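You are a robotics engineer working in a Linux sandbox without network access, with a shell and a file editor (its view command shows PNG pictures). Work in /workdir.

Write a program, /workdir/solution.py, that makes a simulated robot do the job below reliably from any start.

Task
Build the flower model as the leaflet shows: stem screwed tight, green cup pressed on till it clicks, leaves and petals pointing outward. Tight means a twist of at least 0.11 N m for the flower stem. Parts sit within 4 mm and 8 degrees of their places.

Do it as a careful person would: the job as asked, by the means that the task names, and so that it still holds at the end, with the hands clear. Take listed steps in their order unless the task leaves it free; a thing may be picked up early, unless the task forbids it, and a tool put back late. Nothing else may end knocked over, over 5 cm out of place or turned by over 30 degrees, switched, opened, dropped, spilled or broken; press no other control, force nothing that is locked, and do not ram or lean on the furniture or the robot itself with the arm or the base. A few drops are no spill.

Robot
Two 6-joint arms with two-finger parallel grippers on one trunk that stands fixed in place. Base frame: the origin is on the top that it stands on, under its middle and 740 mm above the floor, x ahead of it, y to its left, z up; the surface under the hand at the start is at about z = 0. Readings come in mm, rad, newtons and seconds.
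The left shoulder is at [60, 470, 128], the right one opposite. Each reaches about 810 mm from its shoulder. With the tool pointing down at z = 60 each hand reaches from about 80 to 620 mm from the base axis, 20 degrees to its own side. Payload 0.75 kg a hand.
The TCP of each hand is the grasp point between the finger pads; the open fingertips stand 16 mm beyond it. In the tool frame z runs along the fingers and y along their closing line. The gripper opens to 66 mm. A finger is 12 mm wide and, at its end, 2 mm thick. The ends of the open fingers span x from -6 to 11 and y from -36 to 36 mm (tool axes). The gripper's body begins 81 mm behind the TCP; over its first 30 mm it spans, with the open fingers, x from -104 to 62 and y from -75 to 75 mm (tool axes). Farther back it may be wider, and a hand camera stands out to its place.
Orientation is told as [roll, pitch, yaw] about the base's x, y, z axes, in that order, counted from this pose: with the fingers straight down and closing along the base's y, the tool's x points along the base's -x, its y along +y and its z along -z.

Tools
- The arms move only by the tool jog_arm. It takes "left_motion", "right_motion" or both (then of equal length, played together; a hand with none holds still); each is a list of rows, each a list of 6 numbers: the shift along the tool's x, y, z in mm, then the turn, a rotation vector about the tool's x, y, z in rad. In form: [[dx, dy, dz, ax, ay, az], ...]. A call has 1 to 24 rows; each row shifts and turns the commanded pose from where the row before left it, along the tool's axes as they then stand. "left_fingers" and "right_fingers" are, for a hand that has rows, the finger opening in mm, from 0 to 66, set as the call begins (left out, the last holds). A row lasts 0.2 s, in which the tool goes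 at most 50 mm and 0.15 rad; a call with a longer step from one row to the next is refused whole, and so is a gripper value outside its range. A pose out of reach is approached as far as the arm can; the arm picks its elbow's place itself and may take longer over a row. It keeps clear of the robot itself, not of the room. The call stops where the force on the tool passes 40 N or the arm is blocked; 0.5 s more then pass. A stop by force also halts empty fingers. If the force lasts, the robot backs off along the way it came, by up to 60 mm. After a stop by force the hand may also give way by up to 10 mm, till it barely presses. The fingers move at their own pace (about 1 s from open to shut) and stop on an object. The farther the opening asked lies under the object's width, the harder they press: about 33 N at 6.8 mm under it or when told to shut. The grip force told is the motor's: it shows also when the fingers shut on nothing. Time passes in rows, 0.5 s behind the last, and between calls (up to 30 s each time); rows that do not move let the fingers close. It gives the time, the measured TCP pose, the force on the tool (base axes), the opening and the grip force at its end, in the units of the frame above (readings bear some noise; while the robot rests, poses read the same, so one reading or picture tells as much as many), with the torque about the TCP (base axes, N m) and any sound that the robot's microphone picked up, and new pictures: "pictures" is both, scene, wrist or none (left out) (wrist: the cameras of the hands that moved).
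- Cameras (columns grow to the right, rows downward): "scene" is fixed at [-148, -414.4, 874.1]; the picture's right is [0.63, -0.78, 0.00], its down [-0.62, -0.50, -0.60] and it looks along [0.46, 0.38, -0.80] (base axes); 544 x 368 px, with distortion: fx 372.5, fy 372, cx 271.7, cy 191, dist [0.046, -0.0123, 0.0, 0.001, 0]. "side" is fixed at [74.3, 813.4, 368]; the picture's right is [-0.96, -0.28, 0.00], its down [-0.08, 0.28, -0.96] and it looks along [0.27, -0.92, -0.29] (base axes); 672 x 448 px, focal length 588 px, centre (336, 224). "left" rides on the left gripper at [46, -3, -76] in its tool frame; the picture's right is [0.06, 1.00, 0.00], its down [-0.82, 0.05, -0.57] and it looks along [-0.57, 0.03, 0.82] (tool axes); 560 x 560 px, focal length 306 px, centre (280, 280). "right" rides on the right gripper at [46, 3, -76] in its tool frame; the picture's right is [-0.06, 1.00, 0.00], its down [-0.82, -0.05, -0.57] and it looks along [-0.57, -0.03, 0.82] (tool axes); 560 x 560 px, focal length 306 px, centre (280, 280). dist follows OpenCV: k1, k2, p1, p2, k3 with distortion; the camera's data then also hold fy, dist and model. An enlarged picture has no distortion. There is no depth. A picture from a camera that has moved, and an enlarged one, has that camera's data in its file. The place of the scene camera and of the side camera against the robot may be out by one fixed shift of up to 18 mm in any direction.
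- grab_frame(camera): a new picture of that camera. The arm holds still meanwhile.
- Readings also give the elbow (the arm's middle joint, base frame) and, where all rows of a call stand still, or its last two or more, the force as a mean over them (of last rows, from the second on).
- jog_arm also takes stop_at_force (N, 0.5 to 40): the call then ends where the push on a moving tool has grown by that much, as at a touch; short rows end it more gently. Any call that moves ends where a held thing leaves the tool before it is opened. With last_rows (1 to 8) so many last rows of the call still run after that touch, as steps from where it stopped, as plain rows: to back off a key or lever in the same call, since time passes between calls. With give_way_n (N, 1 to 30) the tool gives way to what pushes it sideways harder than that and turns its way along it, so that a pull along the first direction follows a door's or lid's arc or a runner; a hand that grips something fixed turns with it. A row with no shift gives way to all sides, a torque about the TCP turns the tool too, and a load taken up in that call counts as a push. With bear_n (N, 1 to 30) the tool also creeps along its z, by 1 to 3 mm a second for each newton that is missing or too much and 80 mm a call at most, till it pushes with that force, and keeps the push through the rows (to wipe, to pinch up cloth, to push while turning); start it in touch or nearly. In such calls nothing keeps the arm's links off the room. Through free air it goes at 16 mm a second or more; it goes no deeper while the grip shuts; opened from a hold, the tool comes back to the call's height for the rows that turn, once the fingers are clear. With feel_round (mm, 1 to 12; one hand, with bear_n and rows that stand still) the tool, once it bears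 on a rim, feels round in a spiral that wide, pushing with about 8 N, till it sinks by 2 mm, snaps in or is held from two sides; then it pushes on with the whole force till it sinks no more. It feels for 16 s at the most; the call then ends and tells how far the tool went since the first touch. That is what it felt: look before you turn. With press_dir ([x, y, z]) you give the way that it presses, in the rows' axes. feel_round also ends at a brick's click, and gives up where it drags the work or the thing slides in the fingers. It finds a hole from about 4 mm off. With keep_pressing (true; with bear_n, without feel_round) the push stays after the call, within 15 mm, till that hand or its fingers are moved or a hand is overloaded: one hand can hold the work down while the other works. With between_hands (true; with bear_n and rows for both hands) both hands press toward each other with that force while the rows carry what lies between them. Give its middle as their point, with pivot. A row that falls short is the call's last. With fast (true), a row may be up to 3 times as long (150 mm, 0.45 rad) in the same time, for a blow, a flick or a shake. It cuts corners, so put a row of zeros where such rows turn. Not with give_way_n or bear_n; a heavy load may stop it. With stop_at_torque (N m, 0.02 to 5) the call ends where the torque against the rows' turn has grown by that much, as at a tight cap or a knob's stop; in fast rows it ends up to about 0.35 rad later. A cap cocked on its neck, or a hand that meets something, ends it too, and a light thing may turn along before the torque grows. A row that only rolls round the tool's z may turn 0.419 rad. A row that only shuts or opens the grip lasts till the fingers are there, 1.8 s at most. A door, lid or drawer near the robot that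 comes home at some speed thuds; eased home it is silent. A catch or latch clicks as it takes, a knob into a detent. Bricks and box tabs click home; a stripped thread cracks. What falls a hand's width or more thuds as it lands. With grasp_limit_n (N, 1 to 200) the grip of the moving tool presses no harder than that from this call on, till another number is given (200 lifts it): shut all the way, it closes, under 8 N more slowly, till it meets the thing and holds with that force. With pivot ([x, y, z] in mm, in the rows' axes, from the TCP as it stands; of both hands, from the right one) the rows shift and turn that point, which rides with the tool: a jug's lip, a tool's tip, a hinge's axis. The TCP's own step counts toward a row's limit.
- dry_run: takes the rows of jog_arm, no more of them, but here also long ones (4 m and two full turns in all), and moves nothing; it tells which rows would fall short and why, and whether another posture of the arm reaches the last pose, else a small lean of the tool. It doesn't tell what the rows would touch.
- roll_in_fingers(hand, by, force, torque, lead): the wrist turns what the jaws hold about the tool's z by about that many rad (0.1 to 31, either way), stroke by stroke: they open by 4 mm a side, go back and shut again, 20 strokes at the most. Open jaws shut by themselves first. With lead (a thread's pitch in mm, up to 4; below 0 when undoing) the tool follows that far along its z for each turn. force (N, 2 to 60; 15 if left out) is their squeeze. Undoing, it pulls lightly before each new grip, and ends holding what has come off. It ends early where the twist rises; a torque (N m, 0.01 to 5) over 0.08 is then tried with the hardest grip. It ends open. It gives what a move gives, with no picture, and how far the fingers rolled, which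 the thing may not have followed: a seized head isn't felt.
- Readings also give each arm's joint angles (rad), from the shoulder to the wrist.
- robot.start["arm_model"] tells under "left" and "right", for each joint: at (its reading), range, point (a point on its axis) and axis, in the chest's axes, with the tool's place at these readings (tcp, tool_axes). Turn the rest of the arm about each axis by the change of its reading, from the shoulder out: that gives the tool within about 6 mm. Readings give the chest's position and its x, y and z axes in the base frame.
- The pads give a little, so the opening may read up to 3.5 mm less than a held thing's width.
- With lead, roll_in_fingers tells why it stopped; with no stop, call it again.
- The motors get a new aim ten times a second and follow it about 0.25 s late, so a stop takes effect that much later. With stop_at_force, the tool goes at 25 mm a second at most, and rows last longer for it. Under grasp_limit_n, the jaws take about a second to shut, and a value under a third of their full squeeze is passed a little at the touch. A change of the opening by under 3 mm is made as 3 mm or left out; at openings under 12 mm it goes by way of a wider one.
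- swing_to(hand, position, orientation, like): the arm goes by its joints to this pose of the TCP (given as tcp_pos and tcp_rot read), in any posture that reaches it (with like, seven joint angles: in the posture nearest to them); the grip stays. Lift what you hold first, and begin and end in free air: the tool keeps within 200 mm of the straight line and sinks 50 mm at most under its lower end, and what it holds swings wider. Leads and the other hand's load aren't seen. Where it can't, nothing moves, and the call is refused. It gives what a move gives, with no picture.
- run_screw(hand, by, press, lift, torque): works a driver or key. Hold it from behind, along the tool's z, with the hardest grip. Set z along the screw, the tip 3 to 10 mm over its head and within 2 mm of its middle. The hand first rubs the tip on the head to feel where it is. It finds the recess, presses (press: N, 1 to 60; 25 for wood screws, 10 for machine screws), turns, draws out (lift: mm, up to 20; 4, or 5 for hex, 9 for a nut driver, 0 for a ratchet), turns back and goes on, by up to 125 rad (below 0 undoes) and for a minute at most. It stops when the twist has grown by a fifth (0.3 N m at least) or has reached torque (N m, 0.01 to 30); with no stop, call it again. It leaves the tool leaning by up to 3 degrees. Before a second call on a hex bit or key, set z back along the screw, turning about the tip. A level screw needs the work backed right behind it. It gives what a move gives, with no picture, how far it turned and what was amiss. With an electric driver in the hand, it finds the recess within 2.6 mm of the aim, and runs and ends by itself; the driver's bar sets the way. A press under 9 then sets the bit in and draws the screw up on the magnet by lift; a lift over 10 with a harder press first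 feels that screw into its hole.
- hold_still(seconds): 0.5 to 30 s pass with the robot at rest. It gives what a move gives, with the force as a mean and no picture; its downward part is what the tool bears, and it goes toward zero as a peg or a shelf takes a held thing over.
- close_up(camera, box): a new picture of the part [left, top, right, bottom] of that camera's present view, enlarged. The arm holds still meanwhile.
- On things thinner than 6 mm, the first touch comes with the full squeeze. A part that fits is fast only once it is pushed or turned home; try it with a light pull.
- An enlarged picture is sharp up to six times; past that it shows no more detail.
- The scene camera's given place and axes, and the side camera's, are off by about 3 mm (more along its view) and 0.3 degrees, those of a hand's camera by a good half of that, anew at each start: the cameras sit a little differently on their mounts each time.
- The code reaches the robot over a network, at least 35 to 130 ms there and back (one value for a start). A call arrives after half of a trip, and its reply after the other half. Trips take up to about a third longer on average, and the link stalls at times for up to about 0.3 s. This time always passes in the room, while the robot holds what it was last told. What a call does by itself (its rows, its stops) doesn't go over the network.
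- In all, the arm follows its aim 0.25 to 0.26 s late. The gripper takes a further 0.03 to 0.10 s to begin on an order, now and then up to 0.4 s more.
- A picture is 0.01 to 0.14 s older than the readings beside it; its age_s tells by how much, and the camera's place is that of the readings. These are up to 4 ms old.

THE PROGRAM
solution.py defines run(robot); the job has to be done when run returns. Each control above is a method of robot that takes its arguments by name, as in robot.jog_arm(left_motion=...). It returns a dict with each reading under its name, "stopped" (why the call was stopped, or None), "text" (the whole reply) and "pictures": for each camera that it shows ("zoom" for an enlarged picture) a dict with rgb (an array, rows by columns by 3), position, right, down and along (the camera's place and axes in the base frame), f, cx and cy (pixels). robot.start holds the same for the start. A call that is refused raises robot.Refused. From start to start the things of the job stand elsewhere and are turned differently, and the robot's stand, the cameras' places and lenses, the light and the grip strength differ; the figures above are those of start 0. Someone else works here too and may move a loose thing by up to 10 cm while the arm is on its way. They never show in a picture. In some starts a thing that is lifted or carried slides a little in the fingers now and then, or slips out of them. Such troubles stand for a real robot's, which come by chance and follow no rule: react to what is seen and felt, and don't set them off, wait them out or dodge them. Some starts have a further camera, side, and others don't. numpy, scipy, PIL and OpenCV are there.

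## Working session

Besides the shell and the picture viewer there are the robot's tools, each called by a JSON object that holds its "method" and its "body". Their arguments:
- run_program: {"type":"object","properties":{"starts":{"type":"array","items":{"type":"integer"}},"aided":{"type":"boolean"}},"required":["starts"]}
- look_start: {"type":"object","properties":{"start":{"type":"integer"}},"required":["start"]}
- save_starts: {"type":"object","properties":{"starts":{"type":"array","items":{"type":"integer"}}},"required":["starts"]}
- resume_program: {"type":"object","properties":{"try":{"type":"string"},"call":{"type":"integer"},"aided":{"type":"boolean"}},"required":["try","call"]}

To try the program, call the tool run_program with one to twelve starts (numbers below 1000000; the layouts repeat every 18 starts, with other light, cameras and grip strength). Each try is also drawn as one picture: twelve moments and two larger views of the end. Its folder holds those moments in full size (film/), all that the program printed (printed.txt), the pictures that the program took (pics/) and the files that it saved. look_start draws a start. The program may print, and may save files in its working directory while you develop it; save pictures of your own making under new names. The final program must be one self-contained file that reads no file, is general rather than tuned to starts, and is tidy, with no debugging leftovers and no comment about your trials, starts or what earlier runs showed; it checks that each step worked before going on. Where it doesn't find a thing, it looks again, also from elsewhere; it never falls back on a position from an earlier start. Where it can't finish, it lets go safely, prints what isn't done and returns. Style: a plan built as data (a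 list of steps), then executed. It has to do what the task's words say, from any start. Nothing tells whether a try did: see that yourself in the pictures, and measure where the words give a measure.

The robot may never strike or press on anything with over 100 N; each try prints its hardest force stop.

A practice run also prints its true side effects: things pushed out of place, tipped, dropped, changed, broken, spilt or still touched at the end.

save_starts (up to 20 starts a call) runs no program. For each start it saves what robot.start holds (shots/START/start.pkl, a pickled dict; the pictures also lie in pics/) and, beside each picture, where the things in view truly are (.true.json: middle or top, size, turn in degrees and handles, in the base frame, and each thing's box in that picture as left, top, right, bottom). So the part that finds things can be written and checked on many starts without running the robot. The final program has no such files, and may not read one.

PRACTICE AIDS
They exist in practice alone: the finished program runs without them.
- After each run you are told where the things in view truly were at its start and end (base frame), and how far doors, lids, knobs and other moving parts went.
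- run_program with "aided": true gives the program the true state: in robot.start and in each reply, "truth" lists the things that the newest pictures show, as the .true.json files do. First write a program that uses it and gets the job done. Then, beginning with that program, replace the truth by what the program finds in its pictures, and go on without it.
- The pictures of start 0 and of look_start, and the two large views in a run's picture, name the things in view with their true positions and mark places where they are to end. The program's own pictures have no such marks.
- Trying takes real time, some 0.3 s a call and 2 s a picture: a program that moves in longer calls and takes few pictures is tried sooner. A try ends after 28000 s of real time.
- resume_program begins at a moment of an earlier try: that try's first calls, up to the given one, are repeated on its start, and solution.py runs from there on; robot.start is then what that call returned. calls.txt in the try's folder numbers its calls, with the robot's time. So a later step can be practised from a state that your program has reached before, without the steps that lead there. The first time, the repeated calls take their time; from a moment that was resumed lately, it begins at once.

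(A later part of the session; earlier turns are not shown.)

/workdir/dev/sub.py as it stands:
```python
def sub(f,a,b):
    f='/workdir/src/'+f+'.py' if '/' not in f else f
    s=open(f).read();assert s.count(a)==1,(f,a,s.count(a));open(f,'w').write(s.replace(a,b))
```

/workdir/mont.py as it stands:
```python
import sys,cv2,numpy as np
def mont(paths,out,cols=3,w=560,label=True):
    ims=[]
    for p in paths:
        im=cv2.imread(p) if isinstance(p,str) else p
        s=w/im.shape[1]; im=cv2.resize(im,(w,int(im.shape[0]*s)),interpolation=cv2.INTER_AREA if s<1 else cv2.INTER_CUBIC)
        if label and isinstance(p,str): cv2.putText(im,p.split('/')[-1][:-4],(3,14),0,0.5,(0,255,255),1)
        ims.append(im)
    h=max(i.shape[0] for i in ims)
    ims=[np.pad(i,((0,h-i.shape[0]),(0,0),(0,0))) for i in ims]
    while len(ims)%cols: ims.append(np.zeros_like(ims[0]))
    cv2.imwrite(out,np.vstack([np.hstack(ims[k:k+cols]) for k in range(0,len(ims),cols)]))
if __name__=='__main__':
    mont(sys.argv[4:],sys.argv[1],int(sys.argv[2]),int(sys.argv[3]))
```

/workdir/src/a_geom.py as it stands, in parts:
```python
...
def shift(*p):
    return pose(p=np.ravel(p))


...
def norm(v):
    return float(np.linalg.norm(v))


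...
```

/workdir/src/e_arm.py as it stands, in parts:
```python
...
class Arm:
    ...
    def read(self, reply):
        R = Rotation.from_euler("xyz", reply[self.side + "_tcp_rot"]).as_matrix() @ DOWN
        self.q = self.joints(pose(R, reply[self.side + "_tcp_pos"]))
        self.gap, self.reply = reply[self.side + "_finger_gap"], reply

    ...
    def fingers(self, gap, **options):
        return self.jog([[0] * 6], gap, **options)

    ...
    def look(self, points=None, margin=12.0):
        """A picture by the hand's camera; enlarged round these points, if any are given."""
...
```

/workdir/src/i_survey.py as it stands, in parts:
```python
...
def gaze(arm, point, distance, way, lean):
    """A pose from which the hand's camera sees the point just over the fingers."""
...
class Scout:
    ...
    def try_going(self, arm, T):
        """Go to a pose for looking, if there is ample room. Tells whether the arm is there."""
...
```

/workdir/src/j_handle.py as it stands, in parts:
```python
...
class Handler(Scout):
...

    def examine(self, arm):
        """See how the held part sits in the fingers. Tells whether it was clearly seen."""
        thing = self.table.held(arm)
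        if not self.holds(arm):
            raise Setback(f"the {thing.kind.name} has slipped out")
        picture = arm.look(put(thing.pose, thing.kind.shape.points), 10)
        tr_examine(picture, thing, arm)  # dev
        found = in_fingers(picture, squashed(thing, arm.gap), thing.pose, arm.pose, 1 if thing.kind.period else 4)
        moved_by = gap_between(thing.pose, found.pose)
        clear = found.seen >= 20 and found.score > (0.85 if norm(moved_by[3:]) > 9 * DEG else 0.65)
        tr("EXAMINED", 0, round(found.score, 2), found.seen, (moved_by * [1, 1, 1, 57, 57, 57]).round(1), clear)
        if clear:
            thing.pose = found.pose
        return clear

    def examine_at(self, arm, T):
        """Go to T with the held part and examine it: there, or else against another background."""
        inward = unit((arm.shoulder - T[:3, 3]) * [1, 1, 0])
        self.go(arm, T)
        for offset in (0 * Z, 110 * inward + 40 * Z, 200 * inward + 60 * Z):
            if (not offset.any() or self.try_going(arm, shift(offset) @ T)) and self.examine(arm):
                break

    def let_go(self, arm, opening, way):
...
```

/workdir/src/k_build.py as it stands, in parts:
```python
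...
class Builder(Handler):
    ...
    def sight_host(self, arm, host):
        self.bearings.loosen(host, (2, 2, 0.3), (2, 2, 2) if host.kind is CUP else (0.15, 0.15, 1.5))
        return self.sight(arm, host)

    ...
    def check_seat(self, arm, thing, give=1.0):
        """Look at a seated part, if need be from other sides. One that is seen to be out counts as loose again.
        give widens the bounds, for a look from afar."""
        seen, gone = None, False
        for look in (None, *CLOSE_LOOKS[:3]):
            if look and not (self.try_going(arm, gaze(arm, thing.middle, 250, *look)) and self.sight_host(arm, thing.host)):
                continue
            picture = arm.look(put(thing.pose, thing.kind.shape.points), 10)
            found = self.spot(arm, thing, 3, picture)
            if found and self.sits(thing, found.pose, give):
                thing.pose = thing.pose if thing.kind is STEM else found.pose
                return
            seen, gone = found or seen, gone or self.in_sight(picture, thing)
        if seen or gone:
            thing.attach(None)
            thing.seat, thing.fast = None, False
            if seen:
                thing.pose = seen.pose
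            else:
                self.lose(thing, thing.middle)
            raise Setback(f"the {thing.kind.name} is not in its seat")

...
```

{"method": "run_program", "body": {"starts": [72,73,78,79,80,81]}}

```text
start 72: the program ran to its end; ended at 720 s after 424 calls; force stops 0; side effects: flower leaf2 is still touched; picture: runs/075_start72/film.png
truly, at the start (base frame, mm): flower model base middle [338.0, -11.0, 26.0], turned 87.0 degrees; model petal middle [213.0, 347.0, 5.0], turned 25.0 degrees; model petal middle [345.0, 284.0, 35.0], turned -90.0 degrees; model petal middle [430.0, 284.0, 35.0], turned -90.0 degrees; model petal middle [300.0, 164.0, 35.0], turned -90.0 degrees; model petal middle [390.0, 164.0, 35.0], turned -90.0 degrees; model leaf middle [460.0, -340.0, 41.0], turned -90.0 degrees; model leaf middle [341.0, -431.0, 3.0], turned -166.0 degrees; model stamen middle [253.0, -195.0, 44.0], turned -90.0 degrees; model stamen middle [253.0, -237.0, 44.0], turned -90.0 degrees; model stamen middle [253.0, -279.0, 44.0], turned -90.0 degrees; model stamen middle [253.0, -321.0, 44.0], turned -90.0 degrees; model stamen middle [253.0, -363.0, 44.0], turned -90.0 degrees; model pistil middle [278.0, -137.0, 47.0], turned 37.0 degrees; flower stem middle [305.0, -230.0, 67.0], turned -90.0 degrees; sepal cup middle [400.0, -195.0, 34.0], turned -90.0 degrees
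truly, at the end (base frame, mm): flower model base middle [338.0, -11.0, 26.0], turned 87.0 degrees; model petal middle [213.0, 347.0, 5.0], turned 25.0 degrees; model petal middle [345.0, 284.0, 35.0], turned -90.0 degrees; model petal middle [430.0, 284.0, 35.0], turned -90.0 degrees; model petal middle [300.0, 164.0, 35.0], turned -90.0 degrees; model petal middle [390.0, 164.0, 35.0], turned -90.0 degrees; model leaf middle [371.0, 68.0, 50.0], turned 67.0 degrees; model leaf middle [362.0, 466.0, 285.0], turned -85.0 degrees; model stamen middle [253.0, -195.0, 44.0], turned -90.0 degrees; model stamen middle [253.0, -237.0, 44.0], turned -90.0 degrees; model stamen middle [253.0, -279.0, 44.0], turned -90.0 degrees; model stamen middle [253.0, -321.0, 44.0], turned -90.0 degrees; model stamen middle [253.0, -363.0, 44.0], turned -90.0 degrees; model pistil middle [278.0, -137.0, 47.0], turned 37.0 degrees; flower stem middle [338.0, -11.0, 91.0], turned -9.0 degrees; sepal cup middle [400.0, -195.0, 34.0], turned -90.0 degrees
put in leaf 1: the right arm was stopped: the held thing left the tool
put in leaf 2: the leaf cannot be taken as planned
put in leaf 2: the leaf is not where it was
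put in leaf 2: the leaf is not where it was
put in leaf 2: there is no place to lay the leaf
put in leaf 2: there is no place to lay the leaf
put in leaf 2: there is no place to lay the leaf
put in leaf 2: there is no place to lay the leaf
put in leaf 2: there is no place to lay the leaf
take the hands clear: there is no place to lay the leaf
take the hands clear: there is no place to lay the leaf
take the hands clear: there is no place to lay the leaf
take the hands clear: there is no place to lay the leaf
take the hands clear: there is no place to lay the leaf
take the hands clear: there is no place to lay the leaf
take the hands clear: there is no place to lay the leaf
take the hands clear: there is no place to lay the leaf
Not done: put in leaf 2; set the cup on the stem; press the cup till it clicks; put in petal 1; put in petal 2; put in petal 3; put in petal 4; put in petal 5; put in the pistil; put in stamen 1; put in stamen 2; put in stamen 3; put in stamen 4; put in stamen 5; check the flower; take the hands clear

start 73: the program ran to its end; ended at 2317 s after 1558 calls; force stops 0; side effects: none; picture: runs/075_start73/film.png
truly, at the start (base frame, mm): flower model base middle [332.0, 121.0, 26.0], turned -175.0 degrees; model petal middle [126.0, 320.0, 4.0], turned -31.0 degrees; model petal middle [343.0, 392.0, 35.0], turned -90.0 degrees; model petal middle [510.0, 430.0, 5.0], turned 116.0 degrees; model petal middle [297.0, 272.0, 35.0], turned -90.0 degrees; model petal middle [387.0, 272.0, 35.0], turned -90.0 degrees; model leaf middle [474.0, -306.0, 7.0], turned 96.0 degrees; model leaf middle [391.0, -233.0, 41.0], turned -90.0 degrees; model stamen middle [249.0, -87.0, 44.0], turned -90.0 degrees; model stamen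 middle [249.0, -129.0, 44.0], turned -90.0 degrees; model stamen middle [249.0, -171.0, 44.0], turned -90.0 degrees; model stamen middle [249.0, -213.0, 44.0], turned -90.0 degrees; model stamen middle [248.0, -255.0, 44.0], turned -90.0 degrees; model pistil middle [296.0, -249.0, 47.0], turned -95.0 degrees; flower stem middle [301.0, -122.0, 67.0], turned -90.0 degrees; sepal cup middle [396.0, -87.0, 34.0], turned -90.0 degrees
truly, at the end (base frame, mm): flower model base middle [332.0, 121.0, 26.0], turned -175.0 degrees; model petal middle [250.0, 81.0, 186.0], turned -155.0 degrees; model petal middle [345.0, 30.0, 185.0], turned -83.0 degrees; model petal middle [377.0, 202.0, 183.0], turned 62.0 degrees; model petal middle [269.0, 188.0, 185.0], turned 134.0 degrees; model petal middle [423.0, 105.0, 183.0], turned -11.0 degrees; model leaf middle [409.0, 158.0, 50.0], turned 25.0 degrees; model leaf middle [249.0, 143.0, 50.0], turned 165.0 degrees; model stamen middle [322.0, 90.0, 180.0], turned 123.0 degrees; model stamen middle [328.0, 155.0, 194.0], turned -81.0 degrees; model stamen middle [363.0, 136.0, 194.0], turned -151.0 degrees; model stamen middle [299.0, 128.0, 195.0], turned -44.0 degrees; model stamen middle [356.0, 96.0, 194.0], turned 30.0 degrees; model pistil middle [333.0, 122.0, 213.0], turned -90.0 degrees; flower stem middle [332.0, 121.0, 91.0], turned -58.0 degrees; sepal cup middle [325.0, 123.0, 163.0], turned -100.0 degrees
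put in petal 1: the left arm was stopped: the held thing left the tool
put in the pistil: the right arm was stopped: the held thing left the tool
put in the pistil: the pistil is not in its seat
put in stamen 1: the left arm was stopped: the held thing left the tool
put in stamen 4: the stamen is not in its seat
put in stamen 5: the stamen does not find its hole
put in stamen 5: the stamen is not in its seat
put in stamen 5: no stamen is to be seen
put in stamen 5: no stamen is to be seen
put in stamen 5: no stamen is to be seen
put in stamen 5: no stamen is to be seen
put in stamen 5: no stamen is to be seen
put in stamen 5: no stamen is to be seen
Not done: put in stamen 5; check the flower

start 78: the program ran to its end; ended at 729 s after 448 calls; force stops 0; side effects: none; picture: runs/075_start78/film.png
truly, at the start (base frame, mm): flower model base middle [224.0, 14.0, 26.0], turned 87.0 degrees; model petal middle [20.0, 270.0, 4.0], turned -89.0 degrees; model petal middle [228.0, 347.0, 13.0], turned -110.0 degrees; model petal middle [378.0, 303.0, 35.0], turned -90.0 degrees; model petal middle [249.0, 183.0, 35.0], turned -90.0 degrees; model petal middle [339.0, 183.0, 35.0], turned -90.0 degrees; model leaf middle [409.0, -322.0, 41.0], turned -90.0 degrees; model leaf middle [344.0, -322.0, 41.0], turned -90.0 degrees; model stamen middle [202.0, -176.0, 44.0], turned -90.0 degrees; model stamen middle [202.0, -218.0, 44.0], turned -90.0 degrees; model stamen middle [202.0, -260.0, 44.0], turned -90.0 degrees; model stamen middle [202.0, -302.0, 44.0], turned -90.0 degrees; model stamen middle [202.0, -344.0, 44.0], turned -90.0 degrees; model pistil middle [146.0, -268.0, 47.0], turned 33.0 degrees; flower stem middle [254.0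, -211.0, 67.0], turned -90.0 degrees; sepal cup middle [348.0, -176.0, 34.0], turned -90.0 degrees
truly, at the end (base frame, mm): flower model base middle [224.0, 13.0, 26.0], turned 87.0 degrees; model petal middle [20.0, 270.0, 4.0], turned -89.0 degrees; model petal middle [228.0, 347.0, 13.0], turned -110.0 degrees; model petal middle [378.0, 303.0, 35.0], turned -90.0 degrees; model petal middle [248.0, 183.0, 35.0], turned -90.0 degrees; model petal middle [338.0, 183.0, 35.0], turned -90.0 degrees; model leaf middle [257.0, 92.0, 50.0], turned 67.0 degrees; model leaf middle [88.0, -165.0, 3.0], turned 59.0 degrees; model stamen middle [202.0, -176.0, 44.0], turned -90.0 degrees; model stamen middle [202.0, -218.0, 44.0], turned -90.0 degrees; model stamen middle [202.0, -260.0, 44.0], turned -90.0 degrees; model stamen middle [202.0, -302.0, 44.0], turned -90.0 degrees; model stamen middle [202.0, -344.0, 44.0], turned -90.0 degrees; model pistil middle [146.0, -268.0, 47.0], turned 33.0 degrees; flower stem middle [224.0, 13.0, 91.0], turned 117.0 degrees; sepal cup middle [348.0, -176.0, 34.0], turned -90.0 degrees
stand the stem on the base: the right arm was stopped: the held thing left the tool
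stand the stem on the base: something is in the right hand's way
put in leaf 1: the right arm was stopped: the held thing left the tool
put in leaf 2: no leaf can be taken to its seat
put in leaf 2: no leaf can be taken to its seat
put in leaf 2: no leaf can be taken to its seat
put in leaf 2: no leaf can be taken to its seat
put in leaf 2: no leaf can be taken to its seat
put in leaf 2: no leaf can be taken to its seat
put in leaf 2: no leaf can be taken to its seat
put in leaf 2: no leaf can be taken to its seat
Not done: put in leaf 2; set the cup on the stem; press the cup till it clicks; put in petal 1; put in petal 2; put in petal 3; put in petal 4; put in petal 5; put in the pistil; put in stamen 1; put in stamen 2; put in stamen 3; put in stamen 4; put in stamen 5; check the flower

start 79: the program ran to its end; ended at 1446 s after 804 calls; force stops 0; side effects: none; picture: runs/075_start79/film.png
truly, at the start (base frame, mm): flower model base middle [271.0, -22.0, 26.0], turned -19.0 degrees; model petal middle [194.0, 219.0, 8.0], turned -5.0 degrees; model petal middle [345.0, 284.0, 35.0], turned -90.0 degrees; model petal middle [496.0, 319.0, 5.0], turned 106.0 degrees; model petal middle [300.0, 164.0, 35.0], turned -90.0 degrees; model petal middle [390.0, 164.0, 35.0], turned -90.0 degrees; model leaf middle [460.0, -340.0, 41.0], turned -90.0 degrees; model leaf middle [395.0, -340.0, 41.0], turned -90.0 degrees; model stamen middle [253.0, -195.0, 44.0], turned -90.0 degrees; model stamen middle [253.0, -237.0, 44.0], turned -90.0 degrees; model stamen middle [253.0, -279.0, 44.0], turned -90.0 degrees; model stamen middle [253.0, -321.0, 44.0], turned -90.0 degrees; model stamen middle [253.0, -363.0, 44.0], turned -90.0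 degrees; model pistil middle [220.0, -485.0, 11.0], turned -174.0 degrees; flower stem middle [305.0, -230.0, 67.0], turned -90.0 degrees; sepal cup middle [400.0, -195.0, 34.0], turned -90.0 degrees
truly, at the end (base frame, mm): flower model base middle [271.0, -22.0, 26.0], turned -19.0 degrees; model petal middle [194.0, 219.0, 8.0], turned -5.0 degrees; model petal middle [345.0, 284.0, 35.0], turned -90.0 degrees; model petal middle [496.0, 320.0, 5.0], turned 105.0 degrees; model petal middle [300.0, 164.0, 35.0], turned -90.0 degrees; model petal middle [390.0, 164.0, 35.0], turned -90.0 degrees; model leaf middle [185.0, -24.0, 50.0], turned -179.0 degrees; model leaf middle [337.0, -77.0, 50.0], turned -39.0 degrees; model stamen middle [253.0, -195.0, 44.0], turned -90.0 degrees; model stamen middle [253.0, -237.0, 44.0], turned -90.0 degrees; model stamen middle [253.0, -279.0, 44.0], turned -90.0 degrees; model stamen middle [253.0, -321.0, 44.0], turned -90.0 degrees; model stamen middle [253.0, -363.0, 44.0], turned -90.0 degrees; model pistil middle [220.0, -485.0, 11.0], turned -174.0 degrees; flower stem middle [271.0, -22.0, 91.0], turned -60.0 degrees; sepal cup middle [310.0, 26.0, 62.0], turned -126.0 degrees
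set the cup on the stem: the right arm was stopped: the held thing left the tool
set the cup on the stem: no cup is to be seen
set the cup on the stem: no cup is to be seen
set the cup on the stem: no cup is to be seen
set the cup on the stem: no cup is to be seen
set the cup on the stem: no cup is to be seen
set the cup on the stem: no cup is to be seen
set the cup on the stem: no cup is to be seen
Not done: set the cup on the stem; press the cup till it clicks; put in petal 1; put in petal 2; put in petal 3; put in petal 4; put in petal 5; put in the pistil; put in stamen 1; put in stamen 2; put in stamen 3; put in stamen 4; put in stamen 5; check the flower

start 80: the program ran to its end; ended at 649 s after 405 calls; force stops 0; side effects: none; picture: runs/075_start80/film.png
truly, at the start (base frame, mm): flower model base middle [338.0, 14.0, 26.0], turned -179.0 degrees; model petal middle [244.0, 300.0, 35.0], turned -90.0 degrees; model petal middle [199.0, 155.0, 8.0], turned -4.0 degrees; model petal middle [493.0, 365.0, 4.0], turned 142.0 degrees; model petal middle [284.0, 180.0, 35.0], turned -90.0 degrees; model petal middle [374.0, 180.0, 35.0], turned -90.0 degrees; model leaf middle [444.0, -324.0, 41.0], turned -90.0 degrees; model leaf middle [379.0, -324.0, 41.0], turned -90.0 degrees; model stamen middle [237.0, -179.0, 44.0], turned -90.0 degrees; model stamen middle [237.0, -221.0, 44.0], turned -90.0 degrees; model stamen middle [237.0, -263.0, 44.0], turned -90.0 degrees; model stamen middle [237.0, -305.0, 44.0], turned -90.0 degrees; model stamen middle [237.0, -347.0, 44.0], turned -90.0 degrees; model pistil middle [199.0, -183.0, 47.0], turned 52.0 degrees; flower stem middle [289.0, -214.0, 67.0], turned -90.0 degrees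; sepal cup middle [384.0, -179.0, 34.0], turned -90.0 degrees
truly, at the end (base frame, mm): flower model base middle [338.0, 13.0, 26.0], turned -180.0 degrees; model petal middle [245.0, 300.0, 35.0], turned -90.0 degrees; model petal middle [199.0, 155.0, 8.0], turned -4.0 degrees; model petal middle [493.0, 365.0, 4.0], turned 142.0 degrees; model petal middle [285.0, 180.0, 35.0], turned -90.0 degrees; model petal middle [375.0, 180.0, 35.0], turned -90.0 degrees; model leaf middle [418.0, 43.0, 50.0], turned 20.0 degrees; model leaf middle [151.0, -199.0, 22.0], turned 58.0 degrees; model stamen middle [237.0, -179.0, 44.0], turned -90.0 degrees; model stamen middle [237.0, -221.0, 44.0], turned -90.0 degrees; model stamen middle [237.0, -263.0, 44.0], turned -90.0 degrees; model stamen middle [237.0, -305.0, 44.0], turned -90.0 degrees; model stamen middle [237.0, -347.0, 44.0], turned -90.0 degrees; model pistil middle [202.0, -184.0, 47.0], turned 58.0 degrees; flower stem middle [338.0, 13.0, 91.0], turned -101.0 degrees; sepal cup middle [384.0, -179.0, 34.0], turned -90.0 degrees
put in leaf 1: the right arm was stopped: the held thing left the tool
put in leaf 2: the leaf is not where it was
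put in leaf 2: the leaf is not where it was
put in leaf 2: the leaf is not where it was
put in leaf 2: the leaf is not where it was
put in leaf 2: the leaf is not where it was
put in leaf 2: no leaf can be taken to its seat
put in leaf 2: the leaf is not where it was
put in leaf 2: no leaf can be taken to its seat
Not done: put in leaf 2; set the cup on the stem; press the cup till it clicks; put in petal 1; put in petal 2; put in petal 3; put in petal 4; put in petal 5; put in the pistil; put in stamen 1; put in stamen 2; put in stamen 3; put in stamen 4; put in stamen 5; check the flower

start 81: the program ran to its end; ended at 2311 s after 1501 calls; force stops 0; side effects: none; picture: runs/075_start81/film.png
truly, at the start (base frame, mm): flower model base middle [290.0, 113.0, 26.0], turned -91.0 degrees; model petal middle [223.0, 445.0, 7.0], turned -146.0 degrees; model petal middle [345.0, 384.0, 35.0], turned -90.0 degrees; model petal middle [430.0, 384.0, 35.0], turned -90.0 degrees; model petal middle [300.0, 264.0, 35.0], turned -90.0 degrees; model petal middle [390.0, 264.0, 35.0], turned -90.0 degrees; model leaf middle [460.0, -240.0, 41.0], turned -90.0 degrees; model leaf middle [188.0, -304.0, 3.0], turned -67.0 degrees; model stamen middle [253.0, -95.0, 44.0], turned -90.0 degrees; model stamen middle [253.0, -137.0, 44.0], turned -90.0 degrees; model stamen middle [253.0, -179.0, 44.0], turned -90.0 degrees; model stamen middle [253.0, -221.0, 44.0], turned -90.0 degrees; model stamen middle [253.0, -263.0, 44.0], turned -90.0 degrees; model pistil middle [331.0, -290.0, 47.0], turned 173.0 degrees; flower stem middle [305.0, -130.0, 67.0], turned -90.0 degrees; sepal cup middle [400.0, -95.0, 34.0], turned -90.0 degrees
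truly, at the end (base frame, mm): flower model base middle [290.0, 112.0, 26.0], turned -91.0 degrees; model petal middle [219.0, 50.0, 180.0], turned -138.0 degrees; model petal middle [380.0, 120.0, 189.0], turned 6.0 degrees; model petal middle [326.0, 27.0, 183.0], turned -66.0 degrees; model petal middle [209.0, 157.0, 183.0], turned 150.0 degrees; model petal middle [308.0, 201.0, 188.0], turned 78.0 degrees; model leaf middle [259.0, 32.0, 50.0], turned -111.0 degrees; model leaf middle [262.0, 193.0, 50.0], turned 109.0 degrees; model stamen middle [326.0, 114.0, 181.0], turned 6.0 degrees; model stamen middle [313.0, 134.0, 196.0], turned -152.0 degrees; model stamen middle [274.0, 142.0, 195.0], turned -98.0 degrees; model stamen middle [254.0, 107.0, 193.0], turned 172.0 degrees; model stamen middle [317.0, 94.0, 195.0], turned -120.0 degrees; model pistil middle [287.0, 109.0, 214.0], turned 134.0 degrees; flower stem middle [290.0, 112.0, 91.0], turned -68.0 degrees; sepal cup middle [282.0, 111.0, 163.0], turned -84.0 degrees
put in petal 1: the left arm was stopped: the held thing left the tool
put in the pistil: the right arm was stopped: the held thing left the tool
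put in stamen 1: the left arm was stopped: the held thing left the tool
put in stamen 1: the stamen does not find its hole
put in stamen 3: the stamen is not in its seat
put in stamen 5: no stamen is to be seen
put in stamen 5: no stamen is to be seen
put in stamen 5: no stamen is to be seen
put in stamen 5: no stamen is to be seen
put in stamen 5: no stamen is to be seen
put in stamen 5: no stamen is to be seen
put in stamen 5: no stamen is to be seen
put in stamen 5: no stamen is to be seen
Not done: put in stamen 5; check the flower
```

```bash
cd /workdir && for r in 075_start73 075_start81; do echo == $r; n=$(grep -m1 "STATE put in the pistil" runs/$r/trace.txt | cut -d' ' -f1); awk -v n=$n '$1>=n' runs/$r/trace.txt | grep -E "TAKE|SETB|SEATED|DROP|height|EXAMINED.*False" | grep -v "no stamen" | sed 's/  */ /g' | cut -c1-95; done
```

```text
== 075_start73
666 SEATED pistil [ 1. 1. 0.6 -0. 0.1 0.7]
675 TAKE stamen left cost 0.3 lean 21 off [17.6 0.2 53.9] gap 12.0
682 DROPPED stamen [272. -24. 334.]
682 SETBACK the left arm was stopped: the held thing left the tool
701 TAKE stamen left cost 0.7 lean 21 off [18.2 -0.1 55.5] gap 11.8
725 height True -0.3
729 SEATED stamen [ 0.1 1.4 -2.2 -3.3 0.3 1.5]
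741 TAKE stamen left cost 1.0 lean 31 off [22.7 -0.6 50.8] gap 12.0
759 height True 0.9
763 SEATED stamen [-1. 0.5 1. -1.6 -0.5 5.8]
775 TAKE stamen left cost 1.8 lean 40 off [30.4 -0.6 47.2] gap 11.9
794 height True 0.0
798 SEATED stamen [-0.1 1.1 0.6 -1.8 -1.5 4.3]
807 TAKE stamen right cost 2.0 lean 41 off [29.1 -0.4 46.2] gap 11.8
823 height True -0.5
827 SEATED stamen [-2.5 2.8 -0.1 -1.3 -2.8 -1.6]
827 SETBACK the stamen is not in its seat
841 TAKE stamen left cost 0.1 lean 11 off [10.7 -0.5 55.8] gap 11.9
843 EXAMINED 0 0.55 157 [ 1.1 -0.9 -0.1 -1.2 -0.9 0. ] False
847 EXAMINED 0 0.63 157 [ 1.1 -0.9 -0.2 -1.2 -0.9 -0. ] False
871 height True 1.6
875 SEATED stamen [-1.9 -0.3 -1.2 0.6 0.9 0.1]
887 TAKE stamen left cost 9.2 lean 31 off [41.8 0.8 39.6] gap 11.6
897 EXAMINED 0 0.8 216 [ 12.2 -6.7 -0.2 -5.3 -10.1 0.3] False
899 EXAMINED 0 0.76 211 [ 11.7 -6.6 -0.1 -5.9 -10.7 -1. ] False
901 EXAMINED 0 0.76 213 [ 11.9 -6.6 -0.1 -6.1 -10.6 1.3] False
919 height False 13.1
925 EXAMINED 0 0.79 212 [ 11.1 -6.4 0.7 -6.9 -11.9 0.2] False
927 EXAMINED 0 0.79 211 [ 12.2 -7.1 -0. -6.7 -11. 0.9] False
929 EXAMINED 0 0.78 214 [ 12.5 -7.2 -0.1 -6.6 -10.8 1.3] False
947 height False 13.5
953 EXAMINED 0 0.83 212 [ 11.4 -7.2 0.4 -7.3 -11.7 -0.5] False
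955 EXAMINED 0 0.8 210 [ 12. -7.6 0.1 -7.3 -10.7 1.1] False
957 EXAMINED 0 0.79 211 [ 12. -7.6 0.1 -7.4 -10.9 1. ] False
983 height False 12.6
989 EXAMINED 0 0.85 214 [ 14. -7.9 0.2 -6.7 -11.8 0.2] False
991 EXAMINED 0 0.7 214 [ 12.2 -7. -0.3 -6.1 -10. 1.7] False
993 EXAMINED 0 0.79 212 [ 13.5 -7.8 0.3 -7.2 -12. 1. ] False
1028 height False 12.1
1030 SETBACK the stamen does not find its hole
1034 EXAMINED 0 0.79 200 [ 15.6 -8.1 2.6 -8.8 -17.3 0.1] False
1036 EXAMINED 0 0.65 195 [ 20.2 -10.7 2.5 -10.2 -20. -1.1] False
1038 EXAMINED 0 0.73 201 [ 16.1 -8.5 2.2 -8.6 -17. -1.7] False
1056 height False 11.2
1062 EXAMINED 0 0.74 203 [ 16.3 -8.1 3.1 -9. -19. -1. ] False
1064 EXAMINED 0 0.64 193 [ 20.5 -10.4 3. -10.3 -21.2 -0.9] False
1066 EXAMINED 0 0.71 201 [ 16.4 -8.2 2.6 -8.6 -17.9 -1.3] False
1091 height True 7.7
1097 EXAMINED 0 0.81 186 [ 21.2 -11.1 5.9 -13.2 -25.1 0.3] False
1099 EXAMINED 0 0.78 188 [ 23.5 -12.5 4.8 -12.5 -24.3 -1.1] False
1101 EXAMINED 0 0.74 188 [ 23.9 -12.7 4.7 -12.5 -24.3 -1. ] False
1117 height True 7.0
1123 EXAMINED 0 0.75 182 [ 23.2 -12.5 6.9 -14.6 -27. 0.5] False
1125 EXAMINED 0 0.8 185 [ 25.4 -13.8 6. -13.9 -26.6 -1.6] False
1127 EXAMINED 0 0.74 185 [ 25.4 -13.8 6. -14. -26.5 -1.4] False
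1142 height True 2.5
1205 SETBACK the stamen is not in its seat
== 075_start81
659 SEATED pistil [-2.6 0.7 -0.3 -1.7 -0.5 6.5]
673 TAKE stamen left cost 0.6 lean 20 off [17.2 0.8 55. ] gap 12.0
682 DROPPED stamen [347. 134. 255.]
682 SETBACK the left arm was stopped: the held thing left the tool
754 TAKE stamen left cost 0.8 lean 31 off [23. -0.6 50.3] gap 12.0
780 height False 19.5
804 height False 22.8
836 height False 21.2
876 height False 11.0
878 SETBACK the stamen does not find its hole
893 height True 0.5
897 SEATED stamen [-1.1 0.7 1.4 -0.9 -1.5 2.8]
908 TAKE stamen left cost 1.3 lean 41 off [29. 0.3 46. ] gap 12.0
926 height True -0.8
930 SEATED stamen [-2.2 1.9 -0.1 -1.7 -2.5 2.6]
940 TAKE stamen right cost 2.6 lean 51 off [34.5 0.7 41.5] gap 12.0
957 height True -1.0
961 SEATED stamen [ 4.6 -1.9 -2.5 1.5 4.2 1.3]
961 SETBACK the stamen is not in its seat
971 TAKE stamen left cost 0.2 lean 8 off [10.7 -0.7 55.6] gap 12.0
977 EXAMINED 0 0.52 156 [-0.1 0. 0. 0. 0. 0. ] False
993 height True 0.3
997 SEATED stamen [ 1.6 0.5 0.8 0.5 -0.2 1.3]
1007 TAKE stamen right cost 1.9 lean 40 off [29.8 -0.1 46.9] gap 12.0
1032 height False 12.7
1054 height True 0.6
1058 SEATED stamen [ 2.8 0.6 1.6 -0.3 2.7 2.1]
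```

```bash
cd /workdir && cat > /tmp/e.py <<'EOF'
exec(open('dev/sub.py').read())
sub('j_handle','''    def examine(self, arm):
        """See how the held part sits in the fingers. Tells whether it was clearly seen."""''','''    def examine(self, arm, hint=None):
        """See how the held part sits in the fingers. A large change has to be seen clearly, or to agree with the
        hint from another look. Gives None where the look has settled it, or else a hint."""''')
sub('j_handle','''        clear = found.seen >= 20 and found.score > (0.85 if norm(moved_by[3:]) > 9 * DEG else 0.65)
''','''        local = inv(arm.pose) @ found.pose
        agreed = hint is not None and np.abs(put(hint - local, [0 * Z, 2 * thing.kind.shape.middle])).max() < 2
        clear = found.seen >= 20 and found.score > (0.65 if agreed or norm(moved_by[3:]) < 9 * DEG else 0.85)
''')
sub('j_handle','''            thing.pose = found.pose
        return clear
''','''            thing.local = local
        return None if clear else local
''')
sub('j_handle','''        for offset in (0 * Z, 110 * inward + 40 * Z, 200 * inward + 60 * Z):
            if (not offset.any() or self.try_going(arm, shift(offset) @ T)) and self.examine(arm):
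                break
''','''        hint = self.examine(arm)
        for offset in (110 * inward + 40 * Z, 200 * inward + 60 * Z):
            if hint is not None and self.try_going(arm, shift(offset) @ T):
                hint = self.examine(arm, hint)
''')
sub('k_build','''        for look in (None, *CLOSE_LOOKS[:3]):
            if look and not (self.try_going(arm, gaze(arm, thing.middle, 250, *look)) and self.sight_host(arm, thing.host)):
                continue
''','''        places = [arm.pose, arm.pose, shift(0, 0, 30) @ arm.pose,
                  *(gaze(arm, thing.middle, 250, *look) for look in ((0, 35), *CLOSE_LOOKS[:3]))]
        for k, T in enumerate(places):
            if k > 1 and not self.try_going(arm, T) or k and not self.sight_host(arm, thing.host):
                continue
''')
EOF
python3 /tmp/e.py; for r in 075_start72 075_start78 075_start80; do echo == $r; n=$(grep -m1 "DROPPED leaf" runs/$r/trace.txt | cut -d' ' -f1); awk -v n=$n '$1>=n' runs/$r/trace.txt | grep -E "TAKE|SETB|DROP|STATE put|spot leaf|EXAM" | sed 's/  */ /g' | cut -c1-105 | uniq -f1 | awk 'NR<=22'; done
```

```text
== 075_start72
235 DROPPED leaf [195. 82. 114.]
235 SETBACK the right arm was stopped: the held thing left the tool
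240 fit spot leaf 0.91 237 [173.6 154.7 19.1] tilt 148.8 d [-0.1 -0. 0.3] [ 0. -0.1 0.3]
243 fit spot leaf 0.93 244 [174.4 152.7 17.6] tilt 147.7 d [ 0.9 0.1 -0.8] [-0.3 0.3 -0.5]
247 fit spot leaf 0.99 253 [ 461.2 -295. 24.1] tilt 3.7 d [-1.7 -1.2 5.4] [-0.4 -0.1 -0.7]
250 fit spot leaf 1.00 198 [ 461.5 -294.8 24. ] tilt 3.7 d [-0.2 0.3 -0.1] [ 0. -0. -0.2]
254 TAKE leaf right cost 4.1 lean 29 off [ 1.3 0.4 0.9 -0.3 -0.1 -0. ] gap 12.2
256 EXAMINED 0 0.95 200 [ 0.9 -0.1 -0.3 -0.1 0.5 0. ] True
259 EXAMINED 0 1.0 181 [ 0.2 -0. -0.8 0. 1.8 -0.1] True
265 fit spot leaf 0.98 191 [ 21.9 -135.3 13.3] tilt 36.0 d [-0.1 0.5 -0.2] [ 0.1 0.9 -0.2]
269 fit spot leaf 0.99 214 [ 21. -132.3 9.7] tilt 34.6 d [ 2.6 3.1 -2.5] [ 0.1 -1.3 0.5]
272 fit spot leaf 0.98 214 [ 20.8 -132.5 9.7] tilt 34.6 d [-0.3 -0.1 -0.2] [0. 0. 0.]
277 TAKE leaf left cost 1.5 lean 49 off [-0.7 -0.3 -1.5 0.4 0. 0.2] gap 12.2
279 EXAMINED 0 1.0 177 [ 0.2 0.1 -0.6 0.1 0.6 -0.1] True
284 EXAMINED 0 0.99 170 [-0.4 0. -0.5 0. 1.7 0.1] True
300 fit spot leaf 1.00 251 [354.2 25.6 31.9] tilt 3.6 d [ 0.2 0. -0.2] [0.1 3.9 0. ]
300 STATE put in leaf 1
303 fit spot leaf 0.92 244 [174.5 152.9 17.8] tilt 147.9 d [ 1.1 0.1 -1.6] [-0.4 0.1 -0.5]
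306 fit spot leaf 0.48 159 [179.8 154.6 17.9] tilt 148.3 d [ 3.9 -3.2 2.3] [-0.6 -0.4 -0.3]
306 fit spot leaf 0.52 162 [182.3 154.2 17.6] tilt 148.4 d [-1.4 -0.9 -0.7] [-0.4 -0.5 0.2]
306 SETBACK the leaf cannot be taken as planned
309 fit spot leaf 0.93 243 [174.4 154.5 15.7] tilt 148.0 d [-0.2 -1.1 -0.6] [ 0. -0.3 -0.3]
== 075_start78
296 DROPPED leaf [ 81. -174. 69.]
296 SETBACK the right arm was stopped: the held thing left the tool
300 fit spot leaf 0.64 245 [ 68.5 -203.8 38.8] tilt 159.9 d [-0.1 0.3 -0.9] [0.2 0.1 0.6]
300 fit spot leaf 0.65 240 [ 72.6 -198.7 49.9] tilt 165.6 d [ 1. -1.9 -11.7] [-2.8 -9.6 1. ]
300 fit spot leaf 0.65 247 [ 68.3 -203.8 38. ] tilt 160.2 d [ 2.4 -6.1 2.4] [-0.3 0.5 0. ]
303 fit spot leaf 0.73 242 [ 72. -201.8 45.6] tilt 160.3 d [ 1.1 -0.4 -3.2] [ 0.6 -1.1 0.8]
306 fit spot leaf 1.00 236 [ 406.6 -276.5 22.4] tilt 3.0 d [ 1.3 -0.5 2.1] [-0.4 -1.1 -0.8]
309 fit spot leaf 1.00 255 [ 406.6 -276.3 21.5] tilt 2.3 d [-0.1 0. -0.9] [-0. -0.8 -0.1]
316 TAKE leaf right cost 3.2 lean 2 off [ 1.3 0.1 0.1 -0. 0.2 0. ] gap 12.6
318 EXAMINED 0 1.0 182 [-0.2 0. -0.1 -0.1 0.4 0.1] True
321 EXAMINED 0 1.0 183 [ 0.1 0. 0.2 0.1 -0.4 -0. ] True
327 fit spot leaf 0.99 217 [ 18.8 133.7 12. ] tilt 35.0 d [ 0.5 -0.1 -0.1] [ 0. -0. -0.2]
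332 fit spot leaf 0.99 196 [ 18.8 134.7 13. ] tilt 35.2 d [-0.8 0.9 0.6] [0. 0.2 0.6]
335 fit spot leaf 0.98 208 [ 18.8 134.8 12.7] tilt 35.2 d [ 0.2 0.1 -0.3] [-0.1 -0. -0.1]
337 TAKE leaf left cost 2.0 lean 49 off [-0.4 -0.5 -0.1 0.2 0.2 -0. ] gap 12.2
339 EXAMINED 0 0.97 175 [ 0.1 -0. 0.2 -0.2 -0.4 0.1] True
344 EXAMINED 0 0.98 175 [-0. -0. 0. -0.1 0. 0. ] True
360 fit spot leaf 1.00 226 [236.7 50.9 32.4] tilt 3.7 d [-0.4 0.4 -0.3] [ 0. 4.2 -0.1]
360 STATE put in leaf 1
364 fit spot leaf 0.73 241 [ 72.8 -200.5 46.4] tilt 159.8 d [ 1.8 -0.6 -4. ] [ 0.9 -1.5 1.1]
367 fit spot leaf 0.70 245 [ 72.1 -201.1 46.4] tilt 159.9 d [ 1.7 -0.2 -4.2] [ 2.1 -1.6 1.9]
367 SETBACK no leaf can be taken to its seat
== 075_start80
239 DROPPED leaf [ 140. -156. 136.]
239 SETBACK the right arm was stopped: the held thing left the tool
243 fit spot leaf 0.91 240 [ 121.2 -239.7 21.2] tilt 153.1 d [-0.7 -0.5 1.2] [-0.3 0.1 0. ]
246 fit spot leaf 0.93 224 [ 121.4 -238.5 20.5] tilt 153.1 d [-0.4 -1.3 1. ] [-1.3 0.9 -0.2]
250 fit spot leaf 0.98 279 [ 443.8 -279.3 23. ] tilt 2.5 d [-2.9 0.8 0.4] [-0.1 -0.7 -0.1]
253 fit spot leaf 0.97 277 [ 444.2 -279.4 23.2] tilt 2.6 d [0.1 0.4 0.2] [ 0. 0.1 -0.1]
257 TAKE leaf right cost 2.4 lean 2 off [ 0.2 0.5 -0.2 0. -0.3 -0.2] gap 13.3
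259 EXAMINED 0 0.87 118 [-0.8 -0. -0.3 -0.1 -0.1 -0.2] True
262 EXAMINED 0 0.94 116 [-0.2 -0. -0. -0.3 -0.2 -0.1] True
268 fit spot leaf 0.88 237 [ 63.5 -200.5 11.6] tilt 35.5 d [ 0.5 0.2 -1. ] [-0.6 0.6 -0.2]
272 fit spot leaf 0.99 201 [ 60.3 -197.2 12.7] tilt 35.3 d [0.2 4.5 1.6] [ 0.2 -0.2 0.1]
275 fit spot leaf 0.99 206 [ 60. -197.2 12.3] tilt 35.2 d [ 0.1 0.3 -0.5] [ 0.2 -0.1 0.1]
279 TAKE leaf left cost 1.8 lean 49 off [-0.3 0.4 -0.1 -0.1 -0.1 -0. ] gap 12.5
281 EXAMINED 0 0.99 177 [-0.2 0. 0.2 -0. -0.1 0. ] True
286 EXAMINED 0 0.99 177 [-0.1 0.1 0. 0.1 0.1 0. ] True
299 fit spot leaf 1.00 245 [373.5 26.5 30.6] tilt 3.9 d [ 0.2 0.5 -1.4] [0.3 3.9 0.1]
299 STATE put in leaf 1
303 fit spot leaf 0.74 222 [ 119.8 -238. 12.1] tilt 49.2 d [ 2.7 -1.9 -2.6] [-0.9 -3.2 1.1]
306 fit spot leaf 0.27 223 [ 119. -238. 13.4] tilt 44.1 d [-0.8 1.3 0.3] [-5.6 -0.7 -1.1]
306 fit spot leaf 0.28 217 [ 126.7 -235.8 15. ] tilt 52.4 d [0.2 4.2 0.4] [2. 3. 6.8]
306 fit spot leaf 0.29 219 [ 125.7 -236.8 13.9] tilt 48.8 d [10.2 -0.6 9.4] [-1.7 2.2 5.7]
309 fit spot leaf 0.94 225 [ 121.5 -239.1 20.7] tilt 153.5 d [-1.1 -1.5 1.5] [-1.1 1.4 0.1]
```

```bash
cd /workdir && awk '$1>=309' runs/075_start72/trace.txt | grep -E "TAKE|SETB|spot leaf|EXAM" | sed 's/  */ /g' | cut -c1-105 | uniq -f1 | tail -14; rm -f v/*; ls runs/075_start72/o03[0-9][0-9]_{leaf,held}.jpg | tail -3; python3 mont.py v/a.png 4 380 runs/075_start72/o0303_leaf.jpg runs/075_start72/o0306_leaf.jpg $(ls runs/075_start72/o0*_held.jpg | tail -1) runs/075_start78/o0364_leaf.jpg runs/075_start80/o0303_leaf.jpg runs/075_start80/o0309_leaf.jpg $(ls runs/075_start72/o0*_leaf.jpg | tail -1)  $(ls runs/075_start80/o0*_leaf.jpg | tail -1)
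```

```text
324 fit spot leaf 0.51 160 [174.1 167.8 18.2] tilt 148.5 d [-6.5 -8.7 -5.9] [-0.2 -0.4 0. ]
324 fit spot leaf 0.53 161 [178.5 166. 19. ] tilt 149.2 d [ 3.7 -4.5 -0.1] [-0.3 -1.1 -7.9]
327 fit spot leaf 0.45 134 [172.5 167.5 18.4] tilt 148.5 d [-5.5 1.2 -2.6] [0.3 0.8 0.1]
327 fit spot leaf 0.45 135 [172.4 167.6 18.4] tilt 148.5 d [-2.1 -0.8 -0.6] [0.4 0.8 0.1]
330 fit spot leaf 0.92 242 [174.2 169.2 15.8] tilt 148.3 d [-0.2 -0.9 1. ] [ 0.8 -0.1 0.4]
330 SETBACK the leaf is not where it was
351 fit spot leaf 0.92 244 [174.5 168.3 17.4] tilt 148.1 d [ 0.6 -0.4 -0.6] [ 0.1 -0.4 0.4]
354 fit spot leaf 0.53 162 [173.7 170.7 18.1] tilt 148.6 d [-1.2 -1.8 -1.5] [-0.7 -0.5 -0.5]
357 fit spot leaf 0.52 163 [172.1 171.2 18.2] tilt 148.5 d [-1.3 0.3 -1. ] [0.7 0.1 0.6]
357 fit spot leaf 0.52 163 [172.3 171.1 18.2] tilt 148.5 d [-4.6 2.4 -3. ] [0.7 0.1 0.5]
362 TAKE leaf left cost 20.7 lean 55 off [ 0.8 1. 0.5 -0.1 -0. -0.1] gap 12.2
364 EXAMINED 0 0.44 96 [ 0.4 -0.1 -0.7 -0.3 -0.1 0.1] False
367 EXAMINED 0 0.9 76 [ 1.5 -0. 1.2 -0.5 6.6 -0.2] True
367 SETBACK there is no place to lay the leaf
runs/075_start72/o0357_leaf.jpg
runs/075_start72/o0364_held.jpg
runs/075_start72/o0367_held.jpg
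```

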